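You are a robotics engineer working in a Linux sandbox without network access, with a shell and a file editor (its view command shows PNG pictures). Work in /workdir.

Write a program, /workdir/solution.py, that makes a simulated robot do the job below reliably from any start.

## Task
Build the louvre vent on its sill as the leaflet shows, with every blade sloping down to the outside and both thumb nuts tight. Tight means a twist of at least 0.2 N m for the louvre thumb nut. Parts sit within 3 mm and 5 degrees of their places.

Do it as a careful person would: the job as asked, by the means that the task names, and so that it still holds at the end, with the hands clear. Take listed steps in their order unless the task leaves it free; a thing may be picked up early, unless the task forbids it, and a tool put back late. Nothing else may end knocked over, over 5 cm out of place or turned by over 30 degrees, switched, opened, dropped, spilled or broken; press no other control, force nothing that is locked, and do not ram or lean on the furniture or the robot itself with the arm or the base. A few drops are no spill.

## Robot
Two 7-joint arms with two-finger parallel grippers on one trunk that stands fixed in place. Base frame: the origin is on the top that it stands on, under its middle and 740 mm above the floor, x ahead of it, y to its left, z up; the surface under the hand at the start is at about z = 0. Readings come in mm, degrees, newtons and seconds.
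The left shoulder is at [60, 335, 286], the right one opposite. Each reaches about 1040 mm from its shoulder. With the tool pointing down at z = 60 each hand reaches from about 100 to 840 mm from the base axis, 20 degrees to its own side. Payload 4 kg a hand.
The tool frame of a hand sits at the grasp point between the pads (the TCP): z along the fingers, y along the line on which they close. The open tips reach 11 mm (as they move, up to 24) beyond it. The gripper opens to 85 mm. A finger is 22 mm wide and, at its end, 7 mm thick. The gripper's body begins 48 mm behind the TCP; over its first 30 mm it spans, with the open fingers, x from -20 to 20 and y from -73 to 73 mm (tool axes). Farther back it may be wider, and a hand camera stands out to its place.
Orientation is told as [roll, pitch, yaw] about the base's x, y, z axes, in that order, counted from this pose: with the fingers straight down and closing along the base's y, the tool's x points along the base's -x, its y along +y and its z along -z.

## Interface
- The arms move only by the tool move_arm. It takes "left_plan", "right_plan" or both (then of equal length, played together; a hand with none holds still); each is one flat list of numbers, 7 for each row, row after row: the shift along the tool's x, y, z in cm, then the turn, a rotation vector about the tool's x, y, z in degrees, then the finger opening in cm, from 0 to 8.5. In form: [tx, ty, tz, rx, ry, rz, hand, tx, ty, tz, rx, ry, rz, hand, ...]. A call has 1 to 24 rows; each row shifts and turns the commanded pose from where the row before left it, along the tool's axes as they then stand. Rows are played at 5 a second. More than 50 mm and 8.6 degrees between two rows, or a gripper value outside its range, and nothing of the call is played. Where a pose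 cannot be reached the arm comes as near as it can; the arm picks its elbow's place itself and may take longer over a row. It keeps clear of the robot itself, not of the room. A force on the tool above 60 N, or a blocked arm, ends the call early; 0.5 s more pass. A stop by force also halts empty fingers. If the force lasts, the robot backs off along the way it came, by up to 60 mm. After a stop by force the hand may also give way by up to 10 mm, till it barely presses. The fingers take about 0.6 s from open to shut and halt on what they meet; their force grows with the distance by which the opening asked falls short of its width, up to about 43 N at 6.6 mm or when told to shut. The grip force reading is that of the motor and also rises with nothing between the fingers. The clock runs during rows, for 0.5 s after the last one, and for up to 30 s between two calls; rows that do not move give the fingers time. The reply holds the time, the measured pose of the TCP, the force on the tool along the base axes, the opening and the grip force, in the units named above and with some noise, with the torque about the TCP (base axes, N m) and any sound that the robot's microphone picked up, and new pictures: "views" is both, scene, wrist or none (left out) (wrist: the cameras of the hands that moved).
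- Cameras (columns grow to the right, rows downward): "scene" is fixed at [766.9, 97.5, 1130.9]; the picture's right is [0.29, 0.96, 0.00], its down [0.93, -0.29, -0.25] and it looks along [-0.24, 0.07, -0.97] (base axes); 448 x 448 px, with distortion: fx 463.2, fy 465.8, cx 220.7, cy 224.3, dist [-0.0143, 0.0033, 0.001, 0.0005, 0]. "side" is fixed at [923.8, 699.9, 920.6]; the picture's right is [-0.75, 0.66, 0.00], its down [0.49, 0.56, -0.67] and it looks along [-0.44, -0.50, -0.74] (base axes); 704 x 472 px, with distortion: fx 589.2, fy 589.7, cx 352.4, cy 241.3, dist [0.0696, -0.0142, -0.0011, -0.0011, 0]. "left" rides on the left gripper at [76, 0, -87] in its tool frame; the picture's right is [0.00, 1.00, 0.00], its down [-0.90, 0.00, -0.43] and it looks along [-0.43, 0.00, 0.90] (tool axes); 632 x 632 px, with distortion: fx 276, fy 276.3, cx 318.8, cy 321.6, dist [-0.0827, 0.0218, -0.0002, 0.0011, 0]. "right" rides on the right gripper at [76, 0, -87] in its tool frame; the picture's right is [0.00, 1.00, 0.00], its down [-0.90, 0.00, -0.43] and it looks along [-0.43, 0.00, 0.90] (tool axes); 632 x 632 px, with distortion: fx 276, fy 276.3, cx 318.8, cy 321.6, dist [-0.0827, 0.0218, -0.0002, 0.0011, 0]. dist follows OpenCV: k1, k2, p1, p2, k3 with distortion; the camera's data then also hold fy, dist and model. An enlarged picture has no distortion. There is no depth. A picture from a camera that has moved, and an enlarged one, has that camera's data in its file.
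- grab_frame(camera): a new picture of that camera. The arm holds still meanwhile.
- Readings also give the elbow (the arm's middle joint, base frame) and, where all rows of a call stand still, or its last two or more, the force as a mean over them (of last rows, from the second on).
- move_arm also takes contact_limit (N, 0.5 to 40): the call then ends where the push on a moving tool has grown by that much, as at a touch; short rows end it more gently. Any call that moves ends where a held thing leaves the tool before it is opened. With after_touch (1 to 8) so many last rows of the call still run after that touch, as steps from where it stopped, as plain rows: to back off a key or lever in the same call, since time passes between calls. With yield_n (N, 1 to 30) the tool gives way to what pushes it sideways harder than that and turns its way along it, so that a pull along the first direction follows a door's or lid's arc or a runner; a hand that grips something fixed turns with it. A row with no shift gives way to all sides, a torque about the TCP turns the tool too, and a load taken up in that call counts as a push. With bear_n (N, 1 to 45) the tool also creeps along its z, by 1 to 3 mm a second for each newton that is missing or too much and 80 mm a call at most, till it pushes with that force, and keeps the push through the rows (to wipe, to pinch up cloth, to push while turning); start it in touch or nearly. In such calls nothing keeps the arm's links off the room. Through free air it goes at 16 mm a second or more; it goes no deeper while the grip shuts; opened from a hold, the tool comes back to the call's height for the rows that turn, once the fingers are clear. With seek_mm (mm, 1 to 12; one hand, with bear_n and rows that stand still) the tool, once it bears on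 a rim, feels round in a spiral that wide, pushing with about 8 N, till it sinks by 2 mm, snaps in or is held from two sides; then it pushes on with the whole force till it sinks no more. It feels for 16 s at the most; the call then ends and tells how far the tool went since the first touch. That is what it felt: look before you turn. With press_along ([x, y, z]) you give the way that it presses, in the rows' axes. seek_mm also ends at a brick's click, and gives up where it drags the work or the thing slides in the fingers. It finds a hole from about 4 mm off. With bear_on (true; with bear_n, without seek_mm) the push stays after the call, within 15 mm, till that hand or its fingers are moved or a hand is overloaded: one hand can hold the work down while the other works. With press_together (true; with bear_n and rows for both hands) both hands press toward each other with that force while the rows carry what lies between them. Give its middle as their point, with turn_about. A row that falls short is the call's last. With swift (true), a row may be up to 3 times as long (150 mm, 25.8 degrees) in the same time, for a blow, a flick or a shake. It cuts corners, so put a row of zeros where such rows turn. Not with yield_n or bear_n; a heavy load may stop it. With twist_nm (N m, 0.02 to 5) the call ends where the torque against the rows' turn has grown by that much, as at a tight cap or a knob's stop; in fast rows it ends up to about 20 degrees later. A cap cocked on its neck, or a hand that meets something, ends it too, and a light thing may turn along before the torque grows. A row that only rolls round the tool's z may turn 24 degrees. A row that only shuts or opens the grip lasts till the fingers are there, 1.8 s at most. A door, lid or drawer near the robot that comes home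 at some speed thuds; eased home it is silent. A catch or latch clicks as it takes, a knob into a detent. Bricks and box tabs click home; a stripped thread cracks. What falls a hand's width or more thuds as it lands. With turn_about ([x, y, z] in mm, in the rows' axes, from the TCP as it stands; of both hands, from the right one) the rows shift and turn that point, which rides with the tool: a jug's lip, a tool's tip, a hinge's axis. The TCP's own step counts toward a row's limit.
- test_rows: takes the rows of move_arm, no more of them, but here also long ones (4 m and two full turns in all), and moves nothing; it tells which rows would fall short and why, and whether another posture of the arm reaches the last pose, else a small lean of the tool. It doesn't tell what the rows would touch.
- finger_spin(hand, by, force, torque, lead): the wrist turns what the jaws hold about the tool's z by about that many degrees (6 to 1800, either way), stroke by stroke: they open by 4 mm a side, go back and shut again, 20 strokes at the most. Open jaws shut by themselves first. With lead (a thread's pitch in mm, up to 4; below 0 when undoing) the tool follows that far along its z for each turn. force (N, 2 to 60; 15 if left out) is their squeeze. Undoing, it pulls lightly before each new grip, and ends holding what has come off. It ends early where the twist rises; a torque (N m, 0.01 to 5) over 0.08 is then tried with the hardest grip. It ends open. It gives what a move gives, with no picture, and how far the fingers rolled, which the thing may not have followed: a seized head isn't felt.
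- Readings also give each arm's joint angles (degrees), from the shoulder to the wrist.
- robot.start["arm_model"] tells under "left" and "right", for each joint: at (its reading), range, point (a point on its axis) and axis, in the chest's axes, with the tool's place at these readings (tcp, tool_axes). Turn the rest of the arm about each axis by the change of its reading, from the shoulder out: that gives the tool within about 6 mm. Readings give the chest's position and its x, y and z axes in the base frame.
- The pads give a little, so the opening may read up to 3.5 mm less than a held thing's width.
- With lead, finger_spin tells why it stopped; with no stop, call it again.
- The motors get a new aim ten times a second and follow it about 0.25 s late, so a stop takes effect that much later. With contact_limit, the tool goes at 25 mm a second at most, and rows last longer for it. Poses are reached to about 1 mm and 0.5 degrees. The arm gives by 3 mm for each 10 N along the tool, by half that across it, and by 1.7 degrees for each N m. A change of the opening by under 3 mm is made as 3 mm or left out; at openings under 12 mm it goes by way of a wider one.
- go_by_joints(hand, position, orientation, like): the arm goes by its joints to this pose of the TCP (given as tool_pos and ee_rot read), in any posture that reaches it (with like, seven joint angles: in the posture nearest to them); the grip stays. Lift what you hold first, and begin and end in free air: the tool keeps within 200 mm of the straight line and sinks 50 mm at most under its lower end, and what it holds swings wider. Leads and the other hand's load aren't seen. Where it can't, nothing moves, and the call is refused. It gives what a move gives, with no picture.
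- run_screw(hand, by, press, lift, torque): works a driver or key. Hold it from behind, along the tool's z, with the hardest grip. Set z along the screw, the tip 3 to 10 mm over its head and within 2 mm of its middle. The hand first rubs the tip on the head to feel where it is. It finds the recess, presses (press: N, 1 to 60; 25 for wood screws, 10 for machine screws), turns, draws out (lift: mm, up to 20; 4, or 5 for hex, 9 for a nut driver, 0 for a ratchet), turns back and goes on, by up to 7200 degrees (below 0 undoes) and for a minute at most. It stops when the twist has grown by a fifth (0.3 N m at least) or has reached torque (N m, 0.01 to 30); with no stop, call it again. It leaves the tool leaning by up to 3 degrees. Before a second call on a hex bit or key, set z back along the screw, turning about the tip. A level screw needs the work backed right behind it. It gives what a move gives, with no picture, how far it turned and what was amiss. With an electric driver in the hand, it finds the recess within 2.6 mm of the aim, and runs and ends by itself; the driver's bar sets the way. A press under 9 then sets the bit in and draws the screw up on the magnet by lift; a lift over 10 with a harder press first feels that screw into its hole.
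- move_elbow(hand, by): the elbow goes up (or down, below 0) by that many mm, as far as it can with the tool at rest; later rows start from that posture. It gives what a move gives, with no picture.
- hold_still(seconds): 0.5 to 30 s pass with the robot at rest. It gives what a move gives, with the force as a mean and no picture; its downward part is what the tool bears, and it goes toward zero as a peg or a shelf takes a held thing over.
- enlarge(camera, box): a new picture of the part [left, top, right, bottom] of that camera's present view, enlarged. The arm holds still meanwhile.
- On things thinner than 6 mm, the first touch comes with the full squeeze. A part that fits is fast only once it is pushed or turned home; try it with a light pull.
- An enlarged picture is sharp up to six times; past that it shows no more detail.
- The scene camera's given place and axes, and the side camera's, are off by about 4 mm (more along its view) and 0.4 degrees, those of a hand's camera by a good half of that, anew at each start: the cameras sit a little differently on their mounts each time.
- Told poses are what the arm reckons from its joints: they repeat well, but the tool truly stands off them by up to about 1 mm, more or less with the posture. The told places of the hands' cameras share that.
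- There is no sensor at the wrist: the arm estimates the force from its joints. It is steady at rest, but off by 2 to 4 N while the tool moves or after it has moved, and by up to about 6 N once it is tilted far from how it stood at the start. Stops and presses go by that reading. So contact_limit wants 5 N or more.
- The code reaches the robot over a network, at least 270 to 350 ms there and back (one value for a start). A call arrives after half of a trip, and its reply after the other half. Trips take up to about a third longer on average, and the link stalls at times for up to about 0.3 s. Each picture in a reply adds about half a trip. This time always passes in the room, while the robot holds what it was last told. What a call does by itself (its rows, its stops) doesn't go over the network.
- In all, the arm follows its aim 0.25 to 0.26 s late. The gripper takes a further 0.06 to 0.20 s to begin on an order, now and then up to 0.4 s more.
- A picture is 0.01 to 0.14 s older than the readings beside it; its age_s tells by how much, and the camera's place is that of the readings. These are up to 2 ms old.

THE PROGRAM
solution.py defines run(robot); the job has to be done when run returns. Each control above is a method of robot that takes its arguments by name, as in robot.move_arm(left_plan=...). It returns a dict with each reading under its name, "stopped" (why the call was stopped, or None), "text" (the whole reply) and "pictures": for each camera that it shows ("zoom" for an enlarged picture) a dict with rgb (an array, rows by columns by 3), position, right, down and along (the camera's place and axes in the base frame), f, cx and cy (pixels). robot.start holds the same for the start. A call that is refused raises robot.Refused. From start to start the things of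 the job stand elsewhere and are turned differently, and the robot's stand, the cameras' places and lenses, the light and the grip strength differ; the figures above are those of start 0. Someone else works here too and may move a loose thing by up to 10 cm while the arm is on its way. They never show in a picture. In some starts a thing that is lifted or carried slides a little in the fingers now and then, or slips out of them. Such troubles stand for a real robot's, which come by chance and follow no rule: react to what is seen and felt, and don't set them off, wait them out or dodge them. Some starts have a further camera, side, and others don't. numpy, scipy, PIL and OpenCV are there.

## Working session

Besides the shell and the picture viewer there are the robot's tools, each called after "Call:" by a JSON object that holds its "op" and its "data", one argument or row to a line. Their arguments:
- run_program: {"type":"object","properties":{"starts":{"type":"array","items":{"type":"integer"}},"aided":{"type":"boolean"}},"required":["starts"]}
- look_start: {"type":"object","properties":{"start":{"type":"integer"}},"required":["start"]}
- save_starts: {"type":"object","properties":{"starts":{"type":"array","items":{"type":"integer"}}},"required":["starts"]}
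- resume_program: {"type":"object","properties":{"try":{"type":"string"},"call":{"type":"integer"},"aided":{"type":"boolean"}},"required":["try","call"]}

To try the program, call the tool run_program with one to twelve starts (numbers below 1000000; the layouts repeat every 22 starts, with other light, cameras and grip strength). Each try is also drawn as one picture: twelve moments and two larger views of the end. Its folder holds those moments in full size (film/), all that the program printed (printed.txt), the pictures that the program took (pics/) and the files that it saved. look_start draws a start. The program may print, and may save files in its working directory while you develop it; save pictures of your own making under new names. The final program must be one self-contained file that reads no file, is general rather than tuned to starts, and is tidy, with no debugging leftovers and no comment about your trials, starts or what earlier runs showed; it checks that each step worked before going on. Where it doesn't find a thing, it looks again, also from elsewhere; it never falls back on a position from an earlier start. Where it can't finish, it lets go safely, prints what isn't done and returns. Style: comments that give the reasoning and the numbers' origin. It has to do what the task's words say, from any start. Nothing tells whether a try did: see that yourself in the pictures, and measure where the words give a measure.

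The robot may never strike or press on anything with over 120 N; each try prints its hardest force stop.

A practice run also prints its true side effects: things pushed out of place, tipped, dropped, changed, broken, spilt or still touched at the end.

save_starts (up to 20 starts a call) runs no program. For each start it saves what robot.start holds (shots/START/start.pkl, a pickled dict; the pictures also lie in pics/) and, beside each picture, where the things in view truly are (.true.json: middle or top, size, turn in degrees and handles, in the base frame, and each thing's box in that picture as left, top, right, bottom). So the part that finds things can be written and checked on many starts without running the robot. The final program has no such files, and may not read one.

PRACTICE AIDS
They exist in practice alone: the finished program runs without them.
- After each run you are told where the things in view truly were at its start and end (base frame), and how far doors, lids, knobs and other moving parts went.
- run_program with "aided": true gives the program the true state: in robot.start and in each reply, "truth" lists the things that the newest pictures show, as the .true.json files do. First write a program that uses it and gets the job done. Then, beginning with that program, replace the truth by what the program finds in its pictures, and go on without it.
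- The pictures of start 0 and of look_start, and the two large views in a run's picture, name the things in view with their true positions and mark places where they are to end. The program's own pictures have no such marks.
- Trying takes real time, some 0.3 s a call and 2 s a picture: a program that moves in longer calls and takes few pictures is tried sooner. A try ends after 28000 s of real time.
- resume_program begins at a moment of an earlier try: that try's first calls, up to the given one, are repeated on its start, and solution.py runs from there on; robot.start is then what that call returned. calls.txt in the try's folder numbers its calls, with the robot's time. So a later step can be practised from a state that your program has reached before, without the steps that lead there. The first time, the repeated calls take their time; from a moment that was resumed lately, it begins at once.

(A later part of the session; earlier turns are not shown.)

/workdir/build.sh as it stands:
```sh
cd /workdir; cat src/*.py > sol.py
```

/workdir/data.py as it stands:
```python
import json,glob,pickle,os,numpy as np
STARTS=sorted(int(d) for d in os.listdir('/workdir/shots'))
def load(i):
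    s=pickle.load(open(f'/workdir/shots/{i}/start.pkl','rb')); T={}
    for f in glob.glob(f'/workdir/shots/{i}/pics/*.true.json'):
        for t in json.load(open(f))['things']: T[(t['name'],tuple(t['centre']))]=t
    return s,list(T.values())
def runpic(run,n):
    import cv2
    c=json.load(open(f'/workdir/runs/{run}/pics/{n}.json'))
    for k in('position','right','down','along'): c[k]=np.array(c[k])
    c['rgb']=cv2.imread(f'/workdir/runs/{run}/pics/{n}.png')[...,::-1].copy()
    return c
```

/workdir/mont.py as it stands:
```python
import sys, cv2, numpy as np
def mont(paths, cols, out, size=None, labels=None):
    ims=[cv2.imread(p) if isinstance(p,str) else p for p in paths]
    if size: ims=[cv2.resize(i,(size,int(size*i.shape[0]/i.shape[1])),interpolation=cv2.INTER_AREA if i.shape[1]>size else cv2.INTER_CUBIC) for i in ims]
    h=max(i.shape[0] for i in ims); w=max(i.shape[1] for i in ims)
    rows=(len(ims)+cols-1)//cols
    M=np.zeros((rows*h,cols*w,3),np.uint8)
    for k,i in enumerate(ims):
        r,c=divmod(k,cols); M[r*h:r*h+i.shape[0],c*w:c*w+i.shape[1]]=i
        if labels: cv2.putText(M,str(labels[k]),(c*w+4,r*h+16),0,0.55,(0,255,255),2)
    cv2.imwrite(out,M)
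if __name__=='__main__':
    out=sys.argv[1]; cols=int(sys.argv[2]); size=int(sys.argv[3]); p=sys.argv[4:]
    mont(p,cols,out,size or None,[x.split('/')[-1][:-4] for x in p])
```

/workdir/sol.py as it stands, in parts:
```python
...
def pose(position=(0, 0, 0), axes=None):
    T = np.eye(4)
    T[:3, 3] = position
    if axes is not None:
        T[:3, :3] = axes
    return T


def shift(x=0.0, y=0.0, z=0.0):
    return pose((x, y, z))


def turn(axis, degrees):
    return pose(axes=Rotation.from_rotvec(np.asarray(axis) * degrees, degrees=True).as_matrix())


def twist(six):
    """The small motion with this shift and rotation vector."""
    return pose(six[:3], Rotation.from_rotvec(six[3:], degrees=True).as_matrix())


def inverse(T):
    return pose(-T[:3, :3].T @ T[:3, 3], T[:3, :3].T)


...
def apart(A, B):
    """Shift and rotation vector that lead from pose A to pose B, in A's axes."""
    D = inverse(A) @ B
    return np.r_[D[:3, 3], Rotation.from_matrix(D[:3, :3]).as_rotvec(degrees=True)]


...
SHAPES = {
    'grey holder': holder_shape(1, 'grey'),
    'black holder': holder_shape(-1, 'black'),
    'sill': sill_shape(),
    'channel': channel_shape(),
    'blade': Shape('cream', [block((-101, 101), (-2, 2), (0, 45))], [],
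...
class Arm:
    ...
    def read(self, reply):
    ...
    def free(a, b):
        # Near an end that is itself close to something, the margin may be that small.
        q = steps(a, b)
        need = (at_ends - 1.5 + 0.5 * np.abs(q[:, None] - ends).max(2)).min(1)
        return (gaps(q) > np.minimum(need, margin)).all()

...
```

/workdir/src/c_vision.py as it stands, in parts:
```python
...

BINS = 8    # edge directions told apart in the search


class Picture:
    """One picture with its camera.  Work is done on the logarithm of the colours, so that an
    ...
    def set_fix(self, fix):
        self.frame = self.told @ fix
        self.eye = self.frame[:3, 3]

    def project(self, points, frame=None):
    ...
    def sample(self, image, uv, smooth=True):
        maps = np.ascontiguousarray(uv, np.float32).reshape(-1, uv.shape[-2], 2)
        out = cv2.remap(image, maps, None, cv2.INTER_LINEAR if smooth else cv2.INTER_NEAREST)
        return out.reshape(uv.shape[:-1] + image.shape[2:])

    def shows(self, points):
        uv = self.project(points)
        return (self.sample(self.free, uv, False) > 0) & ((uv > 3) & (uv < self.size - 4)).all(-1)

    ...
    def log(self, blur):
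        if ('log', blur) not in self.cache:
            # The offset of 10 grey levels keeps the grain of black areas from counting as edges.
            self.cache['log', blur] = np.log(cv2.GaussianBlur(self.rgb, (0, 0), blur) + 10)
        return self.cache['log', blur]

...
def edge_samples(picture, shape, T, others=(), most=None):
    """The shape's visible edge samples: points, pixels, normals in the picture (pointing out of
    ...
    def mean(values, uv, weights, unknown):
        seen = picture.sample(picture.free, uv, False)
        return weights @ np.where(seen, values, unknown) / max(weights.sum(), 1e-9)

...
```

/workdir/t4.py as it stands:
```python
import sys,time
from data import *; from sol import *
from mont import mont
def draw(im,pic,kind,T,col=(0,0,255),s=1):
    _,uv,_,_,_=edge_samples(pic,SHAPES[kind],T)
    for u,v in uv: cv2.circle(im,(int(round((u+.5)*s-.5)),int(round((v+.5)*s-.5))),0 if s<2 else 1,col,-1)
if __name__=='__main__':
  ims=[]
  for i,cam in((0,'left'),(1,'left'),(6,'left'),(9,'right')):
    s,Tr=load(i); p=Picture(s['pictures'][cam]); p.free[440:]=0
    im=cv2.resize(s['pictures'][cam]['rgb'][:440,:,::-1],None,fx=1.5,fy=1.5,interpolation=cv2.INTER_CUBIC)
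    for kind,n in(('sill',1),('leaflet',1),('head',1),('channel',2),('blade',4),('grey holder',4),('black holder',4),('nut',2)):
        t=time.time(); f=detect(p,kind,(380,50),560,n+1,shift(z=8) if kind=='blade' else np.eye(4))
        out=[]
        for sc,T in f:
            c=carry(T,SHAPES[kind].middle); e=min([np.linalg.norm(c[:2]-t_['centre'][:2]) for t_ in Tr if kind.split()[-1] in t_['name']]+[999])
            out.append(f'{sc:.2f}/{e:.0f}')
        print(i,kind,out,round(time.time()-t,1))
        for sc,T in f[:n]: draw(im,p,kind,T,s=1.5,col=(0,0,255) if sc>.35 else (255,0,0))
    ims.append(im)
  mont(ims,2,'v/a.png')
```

View /workdir/start0/pics/000_side.png

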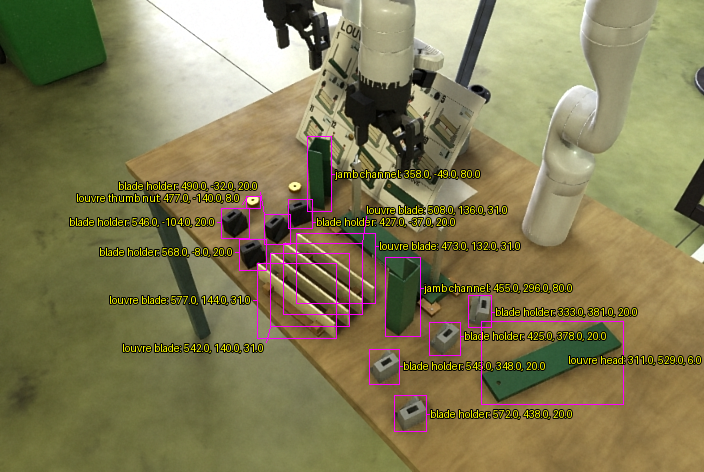

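```bash
cd /workdir && ls runs runs/*/ | head -100; ls v; python3 mont.py v/a.png 2 632 shots/0/pics/*left.png shots/0/pics/*right.png shots/0/pics/*scene.png shots/6/pics/*scene.png; cat solution.py; python3 -c "
from data import *
s,T=load(0)
for t in T: print(t)
print(s.keys())
"
```

```text
runs:
003_start0
004_start0
005_start0
006_start0
007_start0
008_start1
008_start6
009_start1

runs/003_start0/:
calls.txt
film
film.png
pics
printed.txt
solution.py

runs/004_start0/:
calls.txt
film
film.png
pics
printed.txt
solution.py

runs/005_start0/:
calls.txt
film
film.png
pics
printed.txt
solution.py

runs/006_start0/:
calls.txt
film
film.png
pics
printed.txt
solution.py

runs/007_start0/:
calls.txt
film
film.png
grip.pkl
pics
printed.txt
solution.py

runs/008_start1/:
calls.txt
film
film.png
pics
printed.txt
solution.py

runs/008_start6/:
calls.txt
film
film.png
pics
printed.txt
solution.py

runs/009_start1/:
calls.txt
film
film.png
pics
printed.txt
solution.py
a.png
b.png
sc0.png
sc1.png
import numpy as np, cv2, pickle
from scipy.spatial.transform import Rotation as Rot
R0=np.diag([-1.,1,-1])
def rpy2R(r): return Rot.from_euler('xyz',r,degrees=True).as_matrix()@R0
def R2rpy(R): return Rot.from_matrix(R@R0).as_euler('xyz',degrees=True)
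class Arm:
    def __init__(s,robot,h):
        s.r=robot; s.h=h; s.sync(robot.start); s.gap=8.5
    def sync(s,o):
        s.p=np.array(o[s.h+'_tool_pos'],float); s.R=rpy2R(o[s.h+'_ee_rot'])
    def rows(s,p,R,gap=None,step=45,astep=8):
        p=np.array(p,float)
        if gap is not None: s.gap=gap
        rv=Rot.from_matrix(s.R.T@R).as_rotvec()
        n=int(max(1,np.ceil(np.linalg.norm(p-s.p)/step),np.ceil(np.degrees(np.linalg.norm(rv))/astep)))
        d=(p-s.p)/n; out=[]; Rc=s.R
        for i in range(n):
            out.append(list(Rc.T@d/10)+list(np.degrees(rv)/n)+[s.gap]); Rc=Rc@Rot.from_rotvec(rv/n).as_matrix()
        s.p=p; s.R=R
        return out
    def go(s,p,R=None,gap=None,step=45,astep=8,**kw):
        if R is None: R=s.R
        if np.shape(R)==(3,): R=rpy2R(R)
        rows=s.rows(p,R,gap,step,astep)
        for i in range(0,len(rows),24):
            o=s.r.move_arm(**{s.h+'_plan':[float(x) for r in rows[i:i+24] for x in r]},**kw)
            if o['stopped']: print('STOP',o['stopped']); s.sync(o); break
        if np.linalg.norm(s.p-o[s.h+'_tool_pos'])>6: print('SHORT',o['text'].split('chest axes')[-1]); s.sync(o)
        print(s.h,'->',np.round(p,1),o[s.h+'_tool_pos'],o[s.h+'_ee_rot'],o[s.h+'_ft_force'],o[s.h+'_finger_gap'],o[s.h+'_joint angles'],o['time_s'])
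        return o
def proj(c,P):
    P=np.asarray(P,float)-c['position']
    x=P@c['right']; y=P@c['down']; z=P@c['along']; x=x/z;y=y/z
    if 'dist' in c:
        k1,k2,p1,p2,k3=c['dist']; r=x*x+y*y; g=1+k1*r+k2*r*r+k3*r**3
        x,y=x*g+2*p1*x*y+p2*(r+2*x*x), y*g+p1*(r+2*y*y)+2*p2*x*y
    return np.stack([c['cx']+c['f']*x,c['cy']+c.get('fy',c['f'])*y],-1)
def zoom(robot,cam,c,P,half):
    u,v=proj(c,P); H,W=c['rgb'].shape[:2]
    u=np.clip(u,half,W-half); v=np.clip(v,half,H-half)
    return robot.enlarge(camera=cam,box=[int(u-half),int(v-half),int(u+half),int(v+half)])
CAMP=np.array([76,0,-87.]); CAMA=np.array([-0.43,0,0.9]); CAMA/=np.linalg.norm(CAMA)
def lookpose(P,dist,rpy,ang=12):
    R=rpy2R(rpy); a=np.radians(ang)
    d=np.array([-np.sin(a),0,np.cos(a)])
    return np.array(P,float)-R@(CAMP+dist*d),R
def rz(a): return Rot.from_euler('z',a,degrees=True).as_matrix()
def swing(A,az,rad,z,yaw,n=20,**kw):
    S=np.array([60,330 if A.h=='left' else -330]); d=A.p[:2]-S
    a0=np.degrees(np.arctan2(d[1],d[0])); r0=np.linalg.norm(d); z0=A.p[2]; y0=getattr(A,'yaw',0); rows=[]
    for t in np.linspace(0,1,n+1)[1:]:
        a=np.radians(a0+(az-a0)*t); r=r0+(rad-r0)*t
        rows+=A.rows([S[0]+r*np.cos(a),S[1]+r*np.sin(a),z0+(z-z0)*min(1,t*4)],rpy2R([0,0,y0+(yaw-y0)*t]))
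    A.yaw=yaw
    for i in range(0,len(rows),24):
        o=A.r.move_arm(**{A.h+'_plan':[float(x) for r in rows[i:i+24] for x in r]},**(kw if i+24>=len(rows) else {}))
    print(A.h,np.round(A.p),o[A.h+'_tool_pos'],o[A.h+'_joint angles'],o['stopped'])
    if np.linalg.norm(A.p-o[A.h+'_tool_pos'])>6: A.sync(o); print('SHORT')
    return o
def unit(v):
    v = np.asarray(v, float)
    return v / np.linalg.norm(v, axis=-1, keepdims=True)
class Chain:
    def __init__(self, model, chest):
        self.at = np.array(model['at']); self.lo, self.hi = np.array(model['range']).T
        self.point = np.array(model['point']) + chest; self.axis = unit(model['axis'])
        self.tcp = np.array(model['tcp']) + chest
        self.tool = Rot.from_matrix(np.array(model['tool_axes']).T).as_matrix()
    def forward(self, q):
        q = np.atleast_2d(q); n = len(q)
        R = np.tile(np.eye(3), (n, 1, 1)); t = np.zeros((n, 3)); pts = []; axes = []
        turns = Rot.from_rotvec((np.radians(q - self.at)[..., None] * self.axis).reshape(-1, 3)).as_matrix().reshape(n, 7, 3, 3)
        for j in range(7):
            pts.append(R @ self.point[j] + t); axes.append(R @ self.axis[j])
            R = R @ turns[:, j]; t = pts[-1] - R @ self.point[j]
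        return R @ self.tcp + t, R @ self.tool, np.stack(pts, 1), np.stack(axes, 1)
    def ik(self,p,R,q,q3=0):
        q=np.array(q,float); q[2]=q3
        for i in range(100):
            P,Rr,pts,ax=[a[0] for a in self.forward(q)]
            e=np.r_[(p-P)/300,Rot.from_matrix(R@Rr.T).as_rotvec()]
            J=np.c_[np.cross(ax,P-pts)/300,ax].T; J[:,2]=0
            q+=np.clip(np.degrees(J.T@np.linalg.solve(J@J.T+1e-3*np.eye(6),e)),-15,15)
        return (q+180)%360-180
def run(robot):
    for h,s in(('left',1),('right',-1)):
        A=Arm(robot,h); K=Chain(robot.start['arm_model'][h],np.array(robot.start['chest position']))
        print(h,K.at,K.forward(np.zeros(7))[2].round().tolist(),K.forward(np.zeros(7))[3].round(1).tolist(),K.forward(np.zeros(7))[1].round(1).tolist())
        def gj(p,rpy,q3=0):
            q=K.ik(np.array(p,float),rpy2R(rpy),[0,10,0,90,0,80,0],q3)
            o=robot.go_by_joints(hand=h,position=p,orientation=rpy,like=q.tolist()); A.sync(o)
            print('GJ',q.round(1),o[h+'_joint angles'],o[h+'_tool_pos'],o[h+'_ee_rot'],o['time_s'],K.forward(o[h+'_joint angles'])[0].round(1))
        gj([400,s*300,380],[0,0,s*180])
        for k in range(3): A.go([400,s*300,380-20*k])
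        for k in range(3): A.go([400,s*300,380-20*k],[0,0,s*(180-45*k)])
        gj([400,s*300,380],[0,0,s*90],s*40)
        for k in range(3): A.go([400,s*300,380-40*k])
        gj([117,s*655,380],[0,0,s*180])
        for k in range(3): A.go([117,s*655,380-20*k])
{'name': 'blade holder', 'centre': [568.0, -8.0, 20.0], 'size': [31.0, 40.0, 40.0], 'yaw': 81.0, 'tilt': 0, 'foot_top_z': [0.0, 40.0], 'box': [181, 326, 211, 361]}
{'name': 'blade holder', 'centre': [545.0, 348.0, 20.0], 'size': [31.0, 40.0, 40.0], 'yaw': 82.0, 'tilt': 0, 'foot_top_z': [0.0, 40.0], 'box': [400, 331, 431, 350]}
{'name': 'louvre blade', 'centre': [577.0, 144.0, 31.0], 'size': [202.0, 4.0, 45.0], 'yaw': 96.0, 'tilt': 0, 'foot_top_z': [8.0, 53.0], 'box': [223, 339, 352, 367]}
{'name': 'blade holder', 'centre': [546.0, -104.0, 20.0], 'size': [31.0, 40.0, 40.0], 'yaw': 98.0, 'tilt': 0, 'foot_top_z': [0.0, 40.0], 'box': [118, 315, 158, 349]}
{'name': 'blade holder', 'centre': [572.0, 438.0, 20.0], 'size': [31.0, 40.0, 40.0], 'yaw': 75.0, 'tilt': 0, 'foot_top_z': [0.0, 40.0], 'box': [447, 328, 486, 365]}
{'name': 'louvre blade', 'centre': [542.0, 140.0, 31.0], 'size': [202.0, 4.0, 45.0], 'yaw': 96.0, 'tilt': 0, 'foot_top_z': [8.0, 53.0], 'box': [217, 320, 351, 347]}
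{'name': 'blade holder', 'centre': [427.0, -37.0, 20.0], 'size': [31.0, 40.0, 40.0], 'yaw': 76.0, 'tilt': 0, 'foot_top_z': [0.0, 40.0], 'box': [141, 240, 177, 276]}
{'name': 'blade holder', 'centre': [333.0, 381.0, 20.0], 'size': [31.0, 40.0, 40.0], 'yaw': 125.0, 'tilt': 0, 'foot_top_z': [0.0, 40.0], 'box': [440, 163, 489, 208]}
{'name': 'louvre blade', 'centre': [508.0, 136.0, 31.0], 'size': [202.0, 4.0, 45.0], 'yaw': 96.0, 'tilt': 0, 'foot_top_z': [8.0, 53.0], 'box': [211, 300, 350, 327]}
{'name': 'blade holder', 'centre': [490.0, -32.0, 20.0], 'size': [31.0, 40.0, 40.0], 'yaw': 101.0, 'tilt': 0, 'foot_top_z': [0.0, 40.0], 'box': [151, 281, 192, 318]}
{'name': 'blade holder', 'centre': [425.0, 378.0, 20.0], 'size': [31.0, 40.0, 40.0], 'yaw': 92.0, 'tilt': 0, 'foot_top_z': [0.0, 40.0], 'box': [431, 240, 469, 275]}
{'name': 'louvre blade', 'centre': [473.0, 132.0, 31.0], 'size': [202.0, 4.0, 45.0], 'yaw': 96.0, 'tilt': 0, 'foot_top_z': [8.0, 53.0], 'box': [204, 278, 349, 304]}
{'name': 'louvre head', 'centre': [311.0, 529.0, 6.0], 'size': [257.0, 52.0, 12.0], 'yaw': 163.0, 'tilt': 0, 'foot_top_z': [0.0, 12.0], 'box': [492, 36, 649, 270]}
{'name': 'jamb channel', 'centre': [358.0, -49.0, 80.0], 'size': [32.0, 45.0, 160.0], 'yaw': 120.0, 'tilt': 0, 'foot_top_z': [0.0, 160.0], 'box': [19, 179, 168, 249]}
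{'name': 'jamb channel', 'centre': [455.0, 296.0, 80.0], 'size': [32.0, 45.0, 160.0], 'yaw': -81.0, 'tilt': 0, 'foot_top_z': [0.0, 160.0], 'box': [375, 257, 438, 338]}
{'name': 'louvre thumb nut', 'centre': [477.0, -140.0, 8.0], 'size': [27.0, 27.0, 16.0], 'yaw': 72.0, 'tilt': 0, 'foot_top_z': [0.0, 16.0], 'box': [99, 280, 120, 299]}
dict_keys(['stopped', 'text', 'time_s', 'left_tool_pos', 'left_ee_rot', 'left_ft_force', 'left_moment', 'left_finger_gap', 'left_grip_force', 'left_joint angles', 'left_elbow', 'right_tool_pos', 'right_ee_rot', 'right_ft_force', 'right_moment', 'right_finger_gap', 'right_grip_force', 'right_joint angles', 'right_elbow', 'chest position', 'chest axes', 'pictures', 'arm_model'])
```

View /workdir/v/a.png

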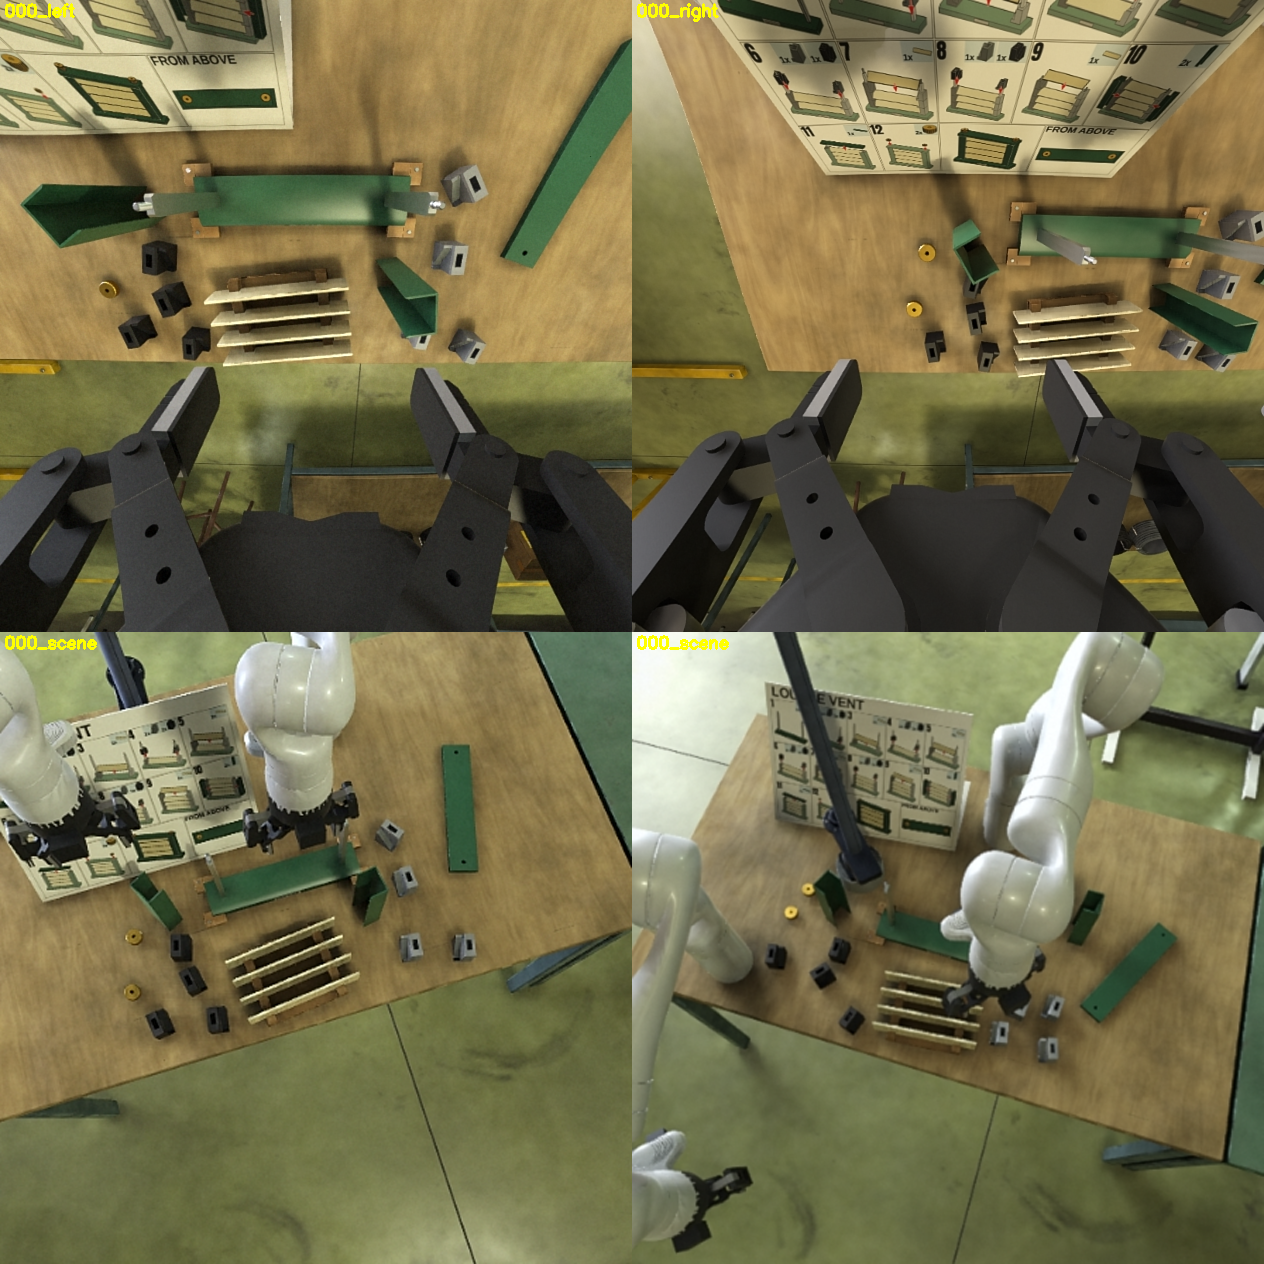

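```bash
cd /workdir && for r in runs/*; do echo $r: $(ls $r/pics/*.png | wc -l) $(ls $r/pics/*.png | xargs -n1 basename | tr '\n' ' '); done
```

```text
runs/003_start0: 14 000_left.png 000_right.png 000_scene.png 000_side.png 001_zoom.png 002_right.png 003_right.png 004_zoom.png 005_zoom.png 007_zoom.png 009_left.png 009_scene.png 010_zoom.png 011_zoom.png
runs/004_start0: 16 000_left.png 000_right.png 000_scene.png 000_side.png 001_zoom.png 002_zoom.png 003_zoom.png 004_zoom.png 005_right.png 006_zoom.png 007_zoom.png 008_zoom.png 010_zoom.png 011_zoom.png 012_zoom.png 013_zoom.png
runs/005_start0: 22 000_left.png 000_right.png 000_scene.png 000_side.png 004_left.png 005_zoom.png 006_left.png 008_zoom.png 009_left.png 010_zoom.png 011_left.png 013_zoom.png 014_left.png 015_zoom.png 018_left.png 019_zoom.png 020_left.png 022_zoom.png 023_left.png 024_zoom.png 025_left.png 027_zoom.png
runs/006_start0: 30 000_left.png 000_right.png 000_scene.png 000_side.png 002_left.png 003_zoom.png 004_left.png 006_zoom.png 007_left.png 008_zoom.png 009_left.png 011_zoom.png 012_left.png 013_zoom.png 014_left.png 016_zoom.png 017_left.png 018_zoom.png 019_left.png 021_zoom.png 022_left.png 023_zoom.png 026_right.png 026_scene.png 027_right.png 028_zoom.png 029_right.png 030_zoom.png 032_side.png 033_zoom.png
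runs/007_start0: 9 000_left.png 000_right.png 000_scene.png 000_side.png 006_zoom.png 010_zoom.png 016_zoom.png 020_zoom.png 025_zoom.png
runs/008_start1: 13 000_left.png 000_right.png 000_scene.png 000_side.png 006_scene.png 007_zoom.png 008_zoom.png 009_zoom.png 010_zoom.png 011_zoom.png 012_zoom.png 013_left.png 017_right.png
runs/008_start6: 13 000_left.png 000_right.png 000_scene.png 000_side.png 006_scene.png 007_zoom.png 008_zoom.png 009_zoom.png 010_zoom.png 011_zoom.png 012_zoom.png 013_left.png 017_right.png
runs/009_start1: 4 000_left.png 000_right.png 000_scene.png 000_side.png
```

```bash
cd /workdir && python3 mont.py v/a.png 4 400 runs/003_start0/pics/0{01,04,05,07,10,11}_zoom.png runs/004_start0/pics/0{01,02,03,04,06,07,08,10,11,12}_zoom.png; python3 mont.py v/b.png 5 330 runs/005_start0/pics/0*_zoom.png runs/006_start0/pics/0*_zoom.png
```

```text
(no output)
```

View /workdir/v/a.png

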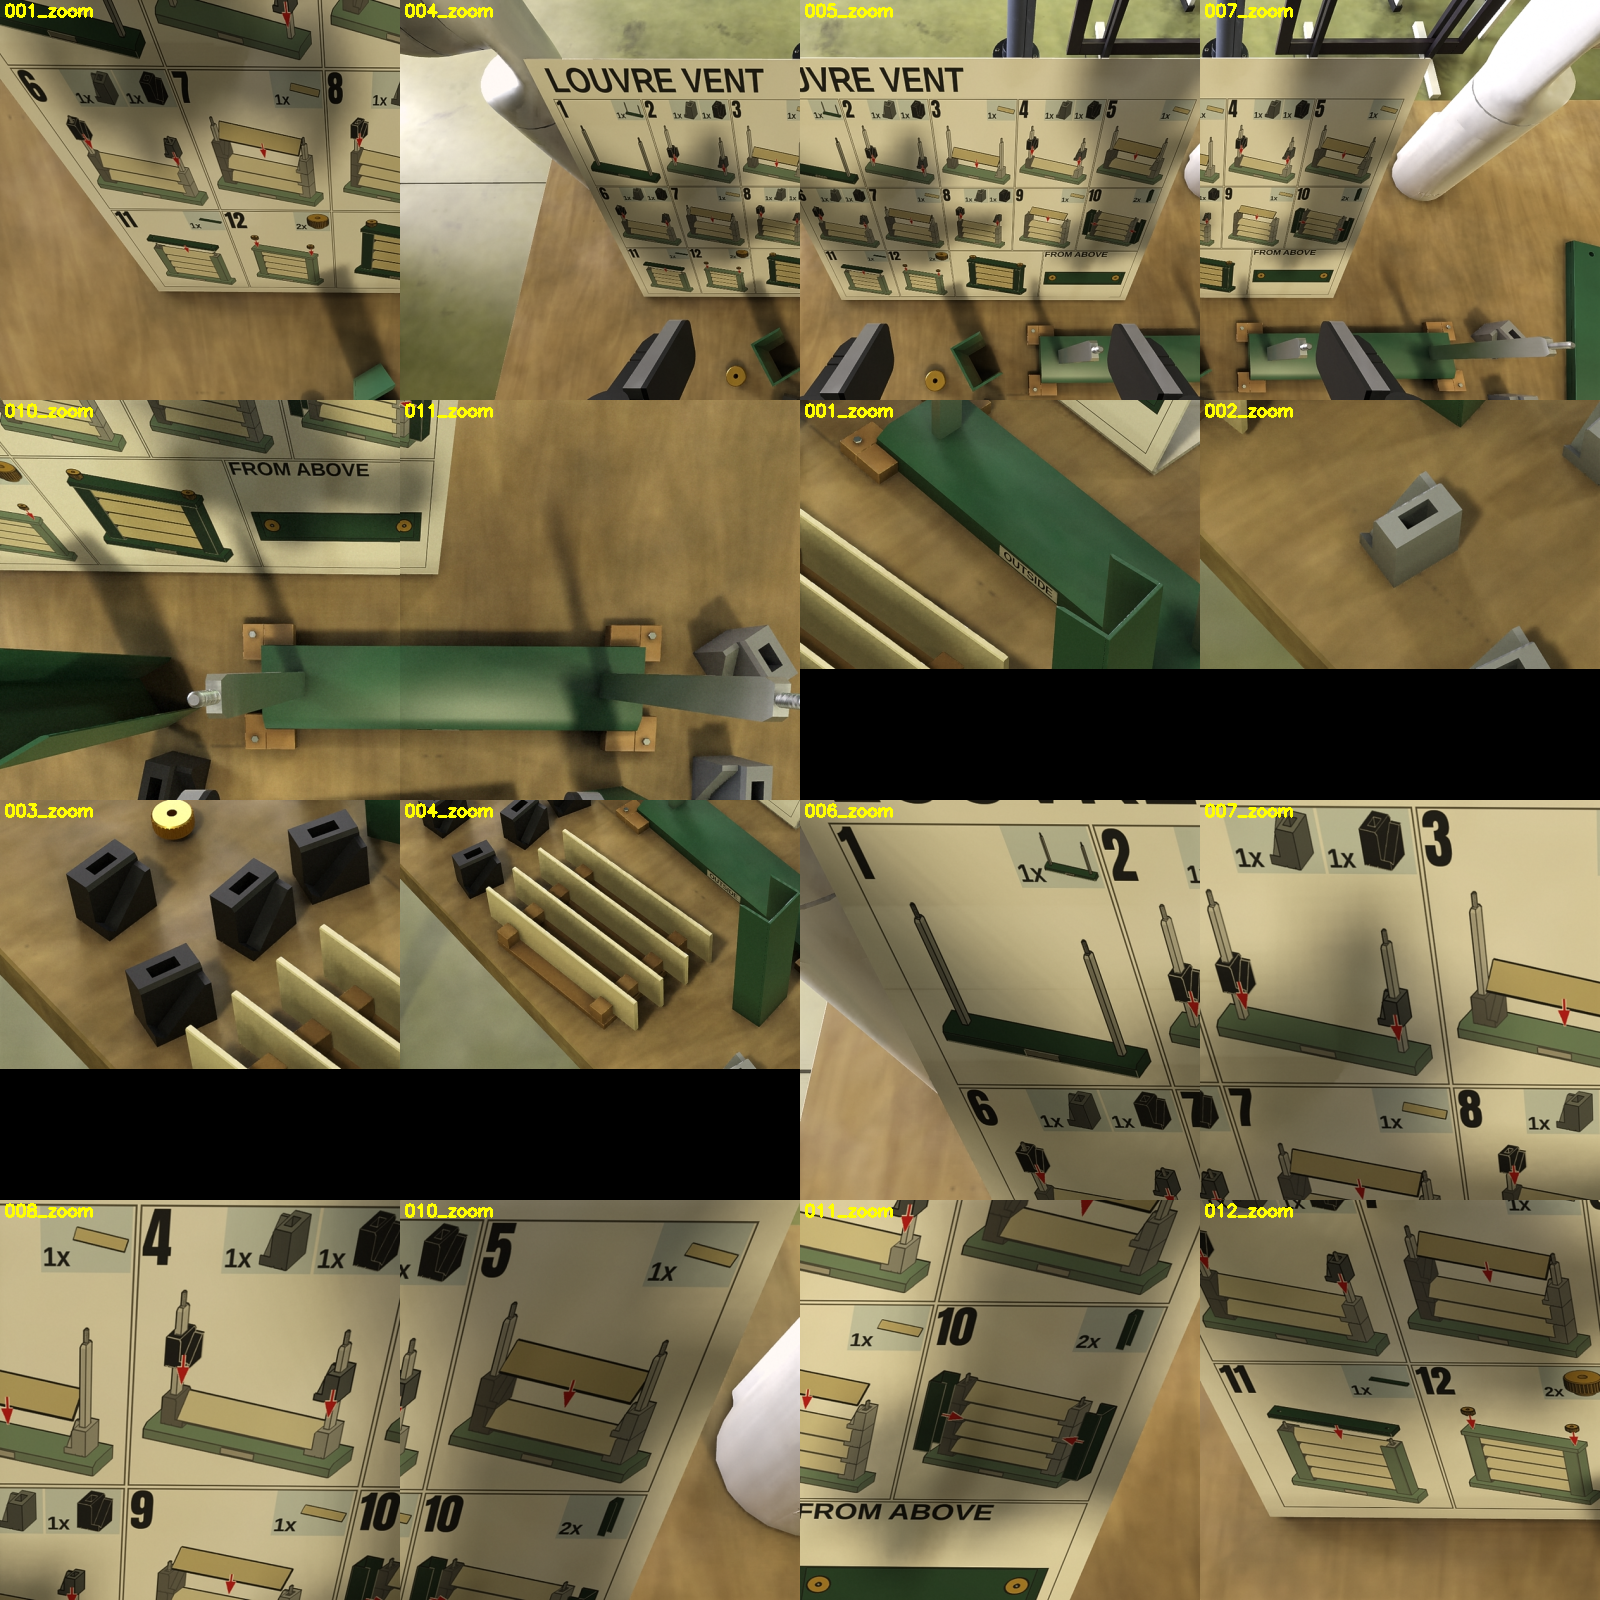

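View /workdir/v/b.png

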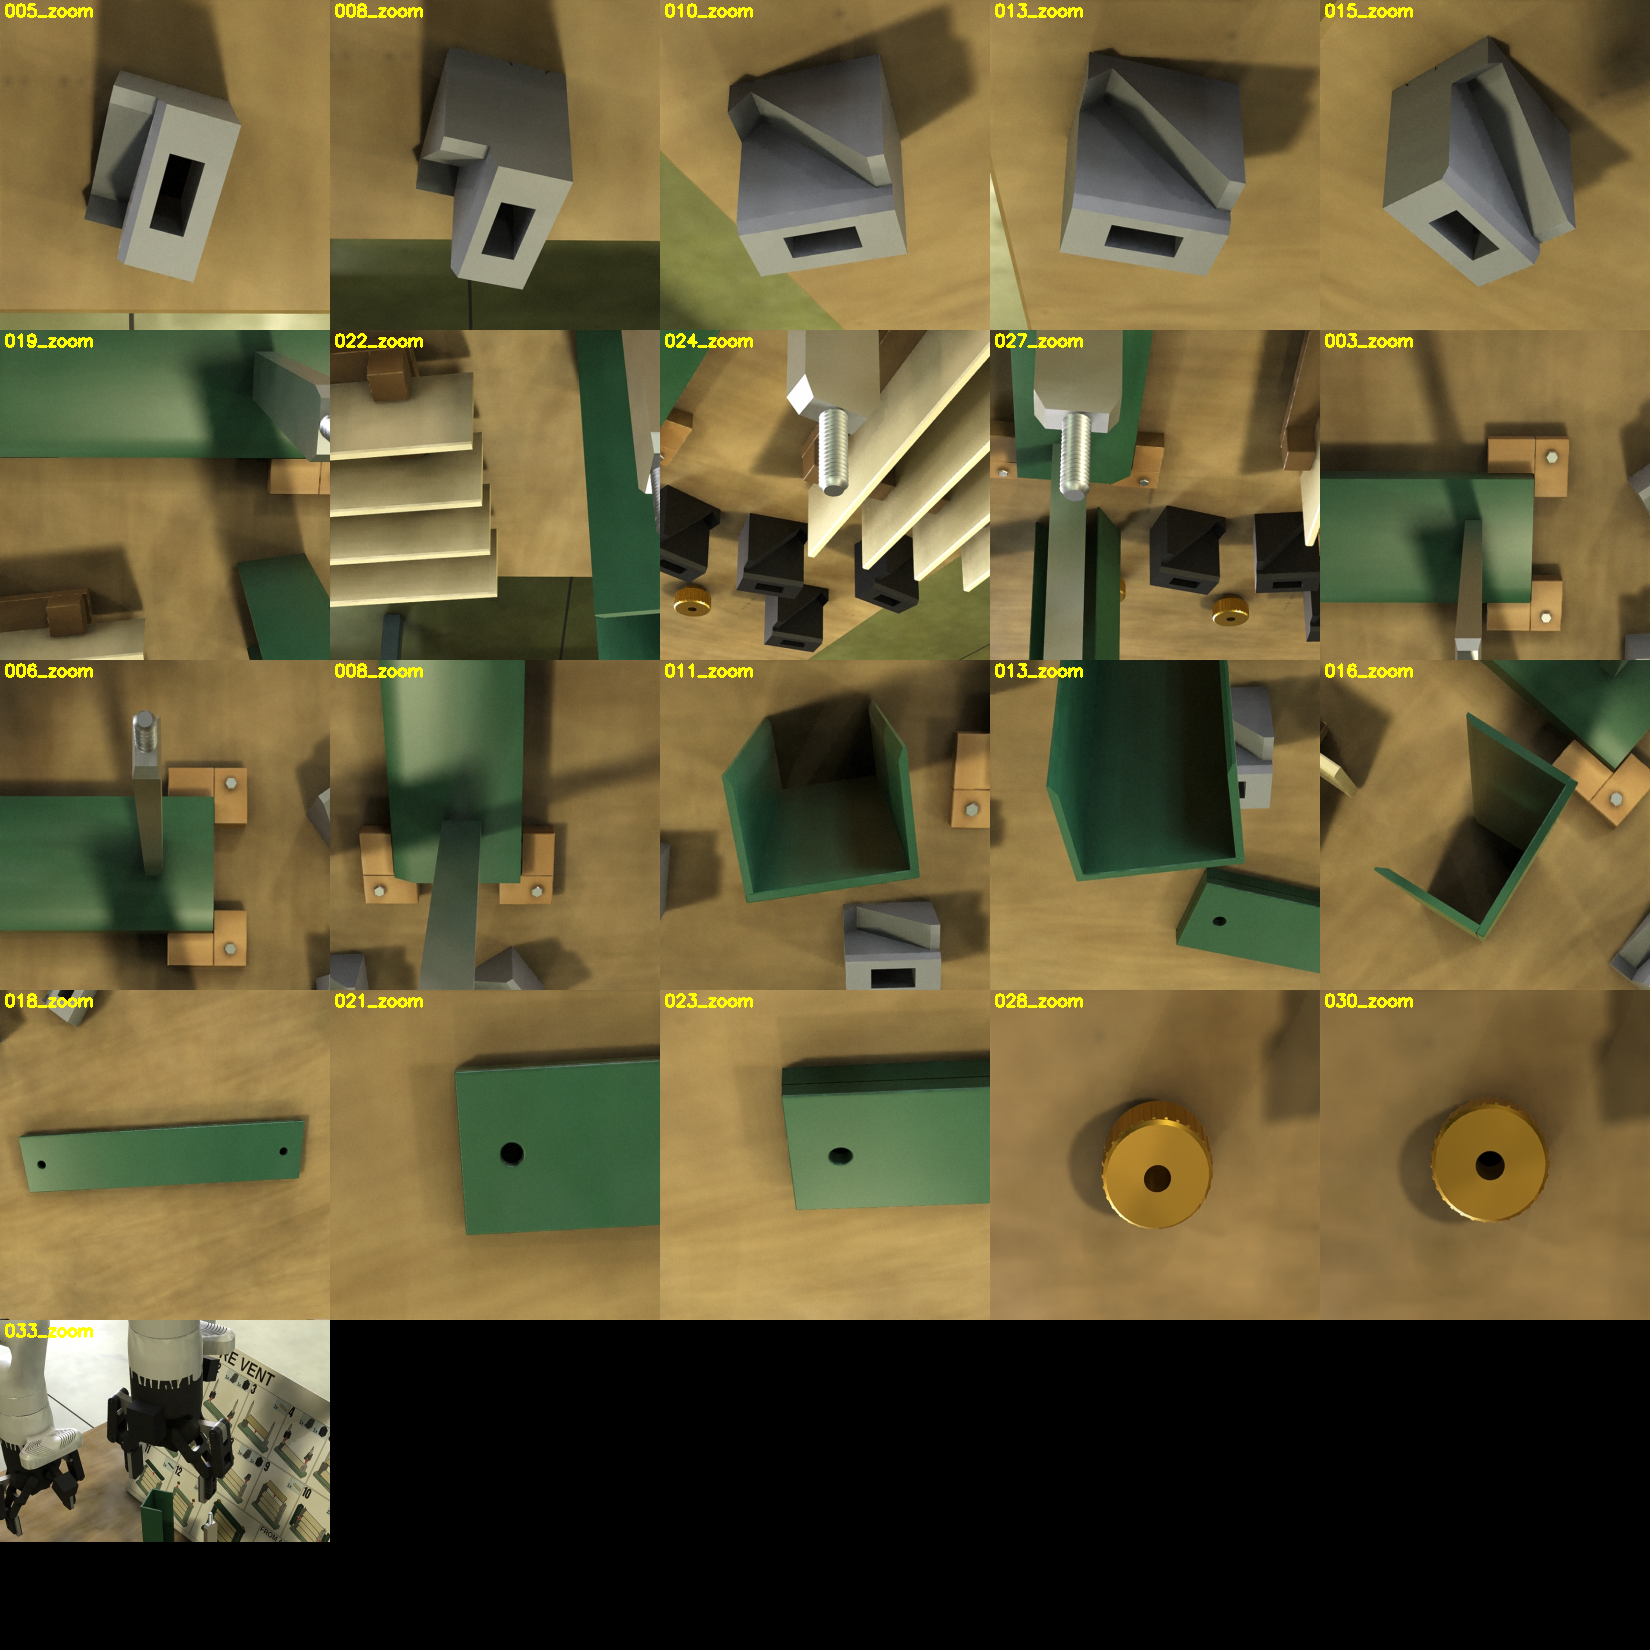

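```bash
cd /workdir && cat >> src/c_vision.py <<'EOF'
def edges_across(picture, uv, normals, span, width):
    """The edges within span pixels along each normal: their offsets and strengths, (n, k) each."""
    step = max(0.5, span / 14)
    t = np.arange(-16, 17) * step
    sideways = np.linspace(-width, width, 5)[:, None, None, None] * (normals[:, None, ::-1] * [1, -1])
    colours = np.exp(picture.log(max(0.6, round(0.8 * step, 1))))
    profile = picture.sample(colours, uv[:, None] + t[:, None] * normals[:, None] + sideways).mean(0)
    slope = np.linalg.norm(profile[:, 2:] - profile[:, :-2], axis=-1)
    before, here, after = slope[:, :-2], slope[:, 1:-1], slope[:, 2:]
    peak = (here > before) & (here >= after)
    offsets = t[2:-2] + step * np.where(peak, (before - after) / np.minimum(2 * (before + after - 2 * here), -1e-6), 0)
    contrast = np.maximum(here / np.linalg.norm(profile[:, 2:-2], axis=-1) - 0.012, 0)
    return offsets, peak * contrast / (contrast + 0.08)


def refine(pictures, shape, T, slack, span, others=(), calibrate=False):
    """Least-squares fit of the shape's edges to the pictures, from a pose that is right within
    span mm.  slack: how far the pose may be off along and about the shape's own axes (0: not at
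    all).  With calibrate, the camera's seat on the hand is fitted too.

    Gives the pose and the share of the visible edges that was found on it."""
    first, pivot = T, pose(shape.middle)
    prior = np.r_[np.maximum(slack, 1e-4), CAMERA_SLACK if calibrate else np.full(6, 1e-4)]
    share = 0.0
    for blur in span * 0.5 ** np.arange(1, max(2.5, np.log2(span / 0.12))):
        lines = []
        for picture in pictures:
            points, uv, normals, outline, index = edge_samples(picture, shape, T, others)
            keep = picture.shows(points) if len(points) else []
            if np.sum(keep) < 5:
                continue
            points, uv, normals, index = points[keep], uv[keep], normals[keep], index[keep]
            scale = picture.scale(points.mean(0))
            sigma = max(blur * scale, 0.5)
            offsets, strengths = edges_across(picture, uv, normals, 3 * sigma, min(0.4 * shape.length.mean() * scale, 8))
            # How each point's place across its edge changes with the pose and with the camera's seat.
            pull = np.stack([((picture.project(points + 0.1 * e) - uv) * normals).sum(1) for e in np.eye(3)], 1) * 10
            rates = [sign * np.c_[pull @ F[:3, :3], np.radians(np.cross(points - F[:3, 3], pull)) @ F[:3, :3]]
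                     for sign, F in ((1, T @ pivot), (-1, picture.frame))]
            # A picture's errors are not independent: it counts as 40 points at the most.
            worth = np.where(outline[keep] | shape.rim[index], 1.0, 0.6) * min(1, 40 / len(points))
            lines.append((np.hstack(rates), offsets, strengths, np.full(len(points), sigma), worth))
        if not lines:
            return T, 0.0
        rates, offsets, strengths, sigma, worth = (np.concatenate(a) for a in zip(*lines))
        fix = inverse(pictures[0].told) @ pictures[0].frame
        gone = np.r_[apart(first @ pivot, T @ pivot), apart(np.eye(4), fix) * calibrate]
        change = np.zeros(12)
        for _ in range(6):
            near = strengths * np.exp(-0.5 * ((offsets - (rates @ change)[:, None]) / sigma[:, None]) ** 2)
            total = near.sum(1)
            weights = worth * total / (total + 0.15) / sigma ** 2
            change = np.linalg.solve((rates.T * weights) @ rates + np.diag(prior ** -2.0),
                                     (rates.T * weights) @ ((near * offsets).sum(1) / (total + 1e-9)) - gone / prior ** 2)
        share = float(worth @ (total > 0.1) / worth.sum())
        T = T @ pivot @ twist(change[:6]) @ inverse(pivot)
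        if calibrate:
            for picture in pictures:
                picture.set_fix(fix @ twist(change[6:]))
    return T, share


EOF
python3 - <<'EOF'
import re
s=open('/workdir/src/c_vision.py').read()
s=s.replace("BINS = 8    # edge directions told apart in the search\n","BINS = 8    # edge directions told apart in the search\nCAMERA_SLACK = (2.0, 2.0, 3.0, 0.3, 0.3, 0.3)   # how far a hand's camera may sit off its told pose\n")
open('/workdir/src/c_vision.py','w').write(s)
EOF
sh build.sh; cat > t6.py <<'EOF'
import sys,time,glob
from data import *; from sol import *
from t4 import draw
from mont import mont
np.set_printoptions(precision=2,suppress=True,linewidth=150)
fixed=pickle.load(open('fixed.pkl','rb'))
def P(run,n):
    p=Picture(runpic(run,n)); 
    if 'left' in n: p.free[380:]=0
    return p
ps=[P('005_start0',n) for n in('005_zoom','008_zoom','010_zoom','013_zoom','015_zoom')]
T=shift(572,438)@turn(Z,75)@shift(5.5)
t=time.time()
T,sh=refine(ps,SHAPES['grey holder'],T,(5,5,2,0,0,5),5,calibrate=True); print(apart(np.eye(4),T),sh,apart(ps[0].told,ps[0].frame),time.time()-t)
ims=[]
for p in ps:
    T1,s1=refine([p],SHAPES['grey holder'],T,(2,2,2,2,2,2),1); print(apart(T,T1),s1)
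    im=p.rgb[...,::-1].astype(np.uint8).copy(); draw(im,p,'grey holder',T,s=1); ims.append(im)
fix=inverse(ps[0].told)@ps[0].frame
ps=[P('005_start0',n) for n in('019_zoom','024_zoom','027_zoom','018_left','023_left','025_left')]+[P('006_start0',n) for n in('003_zoom','006_zoom','008_zoom','002_left','004_left','007_left','000_left')]
S=fixed[0]['sill']
for p in ps: p.set_fix(fix)
S,sh=refine(ps,SHAPES['sill'],S,(5,5,2,0,0,5),5,calibrate=True); print(apart(np.eye(4),S),sh,apart(ps[0].told,ps[0].frame),time.time()-t)
for p in ps:
    T1,s1=refine([p],SHAPES['sill'],S,(1,1,1,0,0,.1),1); print(apart(S,T1),s1)
    im=p.rgb[...,::-1].astype(np.uint8).copy(); draw(im,p,'sill',S,s=1); ims.append(im)
mont([ims[k] for k in(0,2,6,7,11,12,13,14,17)],3,'v/a.png')
EOF
python3 t6.py
```

```text
[573.94 441.74   0.37  -0.     0.    74.5 ] 0.9916829745596867 [ 2.1  -0.79  3.06  0.05 -0.21  0.08] 0.2237858772277832
[-0.15 -0.05  0.21 -0.09  0.05 -0.06] 0.9957983193277309
[ 0.27  0.16  0.06 -0.02 -0.15  0.  ] 0.9676549865229114
[ 0.14  0.01 -0.22  0.01  0.03  0.03] 1.0
[ 0.16 -0.07 -0.11  0.03  0.1   0.  ] 1.0000000000000002
[-0.11  0.06 -0.03 -0.04  0.22 -0.  ] 0.995956873315364/workdir/sol.py:551: RuntimeWarning: divide by zero encountered in divide
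  contrast = np.maximum(here / np.linalg.norm(profile[:, 2:-2], axis=-1) - 0.012, 0)
/workdir/sol.py:551: RuntimeWarning: invalid value encountered in divide
  contrast = np.maximum(here / np.linalg.norm(profile[:, 2:-2], axis=-1) - 0.012, 0)
/workdir/sol.py:552: RuntimeWarning: invalid value encountered in multiply
  return offsets, peak * contrast / (contrast + 0.08)
/workdir/sol.py:552: RuntimeWarning: invalid value encountered in divide
  return offsets, peak * contrast / (contrast + 0.08)
numpy/linalg/_linalg.py:2431: RuntimeWarning: invalid value encountered in det
  r = _umath_linalg.det(a, signature=signature)
Traceback (most recent call last):
  File "/workdir/t6.py", line 23, in <module>
    S,sh=refine(ps,SHAPES['sill'],S,(5,5,2,0,0,5),5,calibrate=True); print(apart(np.eye(4),S),sh,apart(ps[0].told,ps[0].frame),time.time()-t)
                                                                           ~~~~~^^^^^^^^^^^^^
  File "/workdir/sol.py", line 66, in apart
    return np.r_[D[:3, 3], Rotation.from_matrix(D[:3, :3]).as_rotvec(degrees=True)]
                           ~~~~~~~~~~~~~~~~~~~~^^^^^^^^^^^
  File "scipy/spatial/transform/_rotation.pyx", line 1159, in scipy.spatial.transform._rotation.Rotation.from_matrix
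numpy.linalg.LinAlgError: SVD did not converge
```

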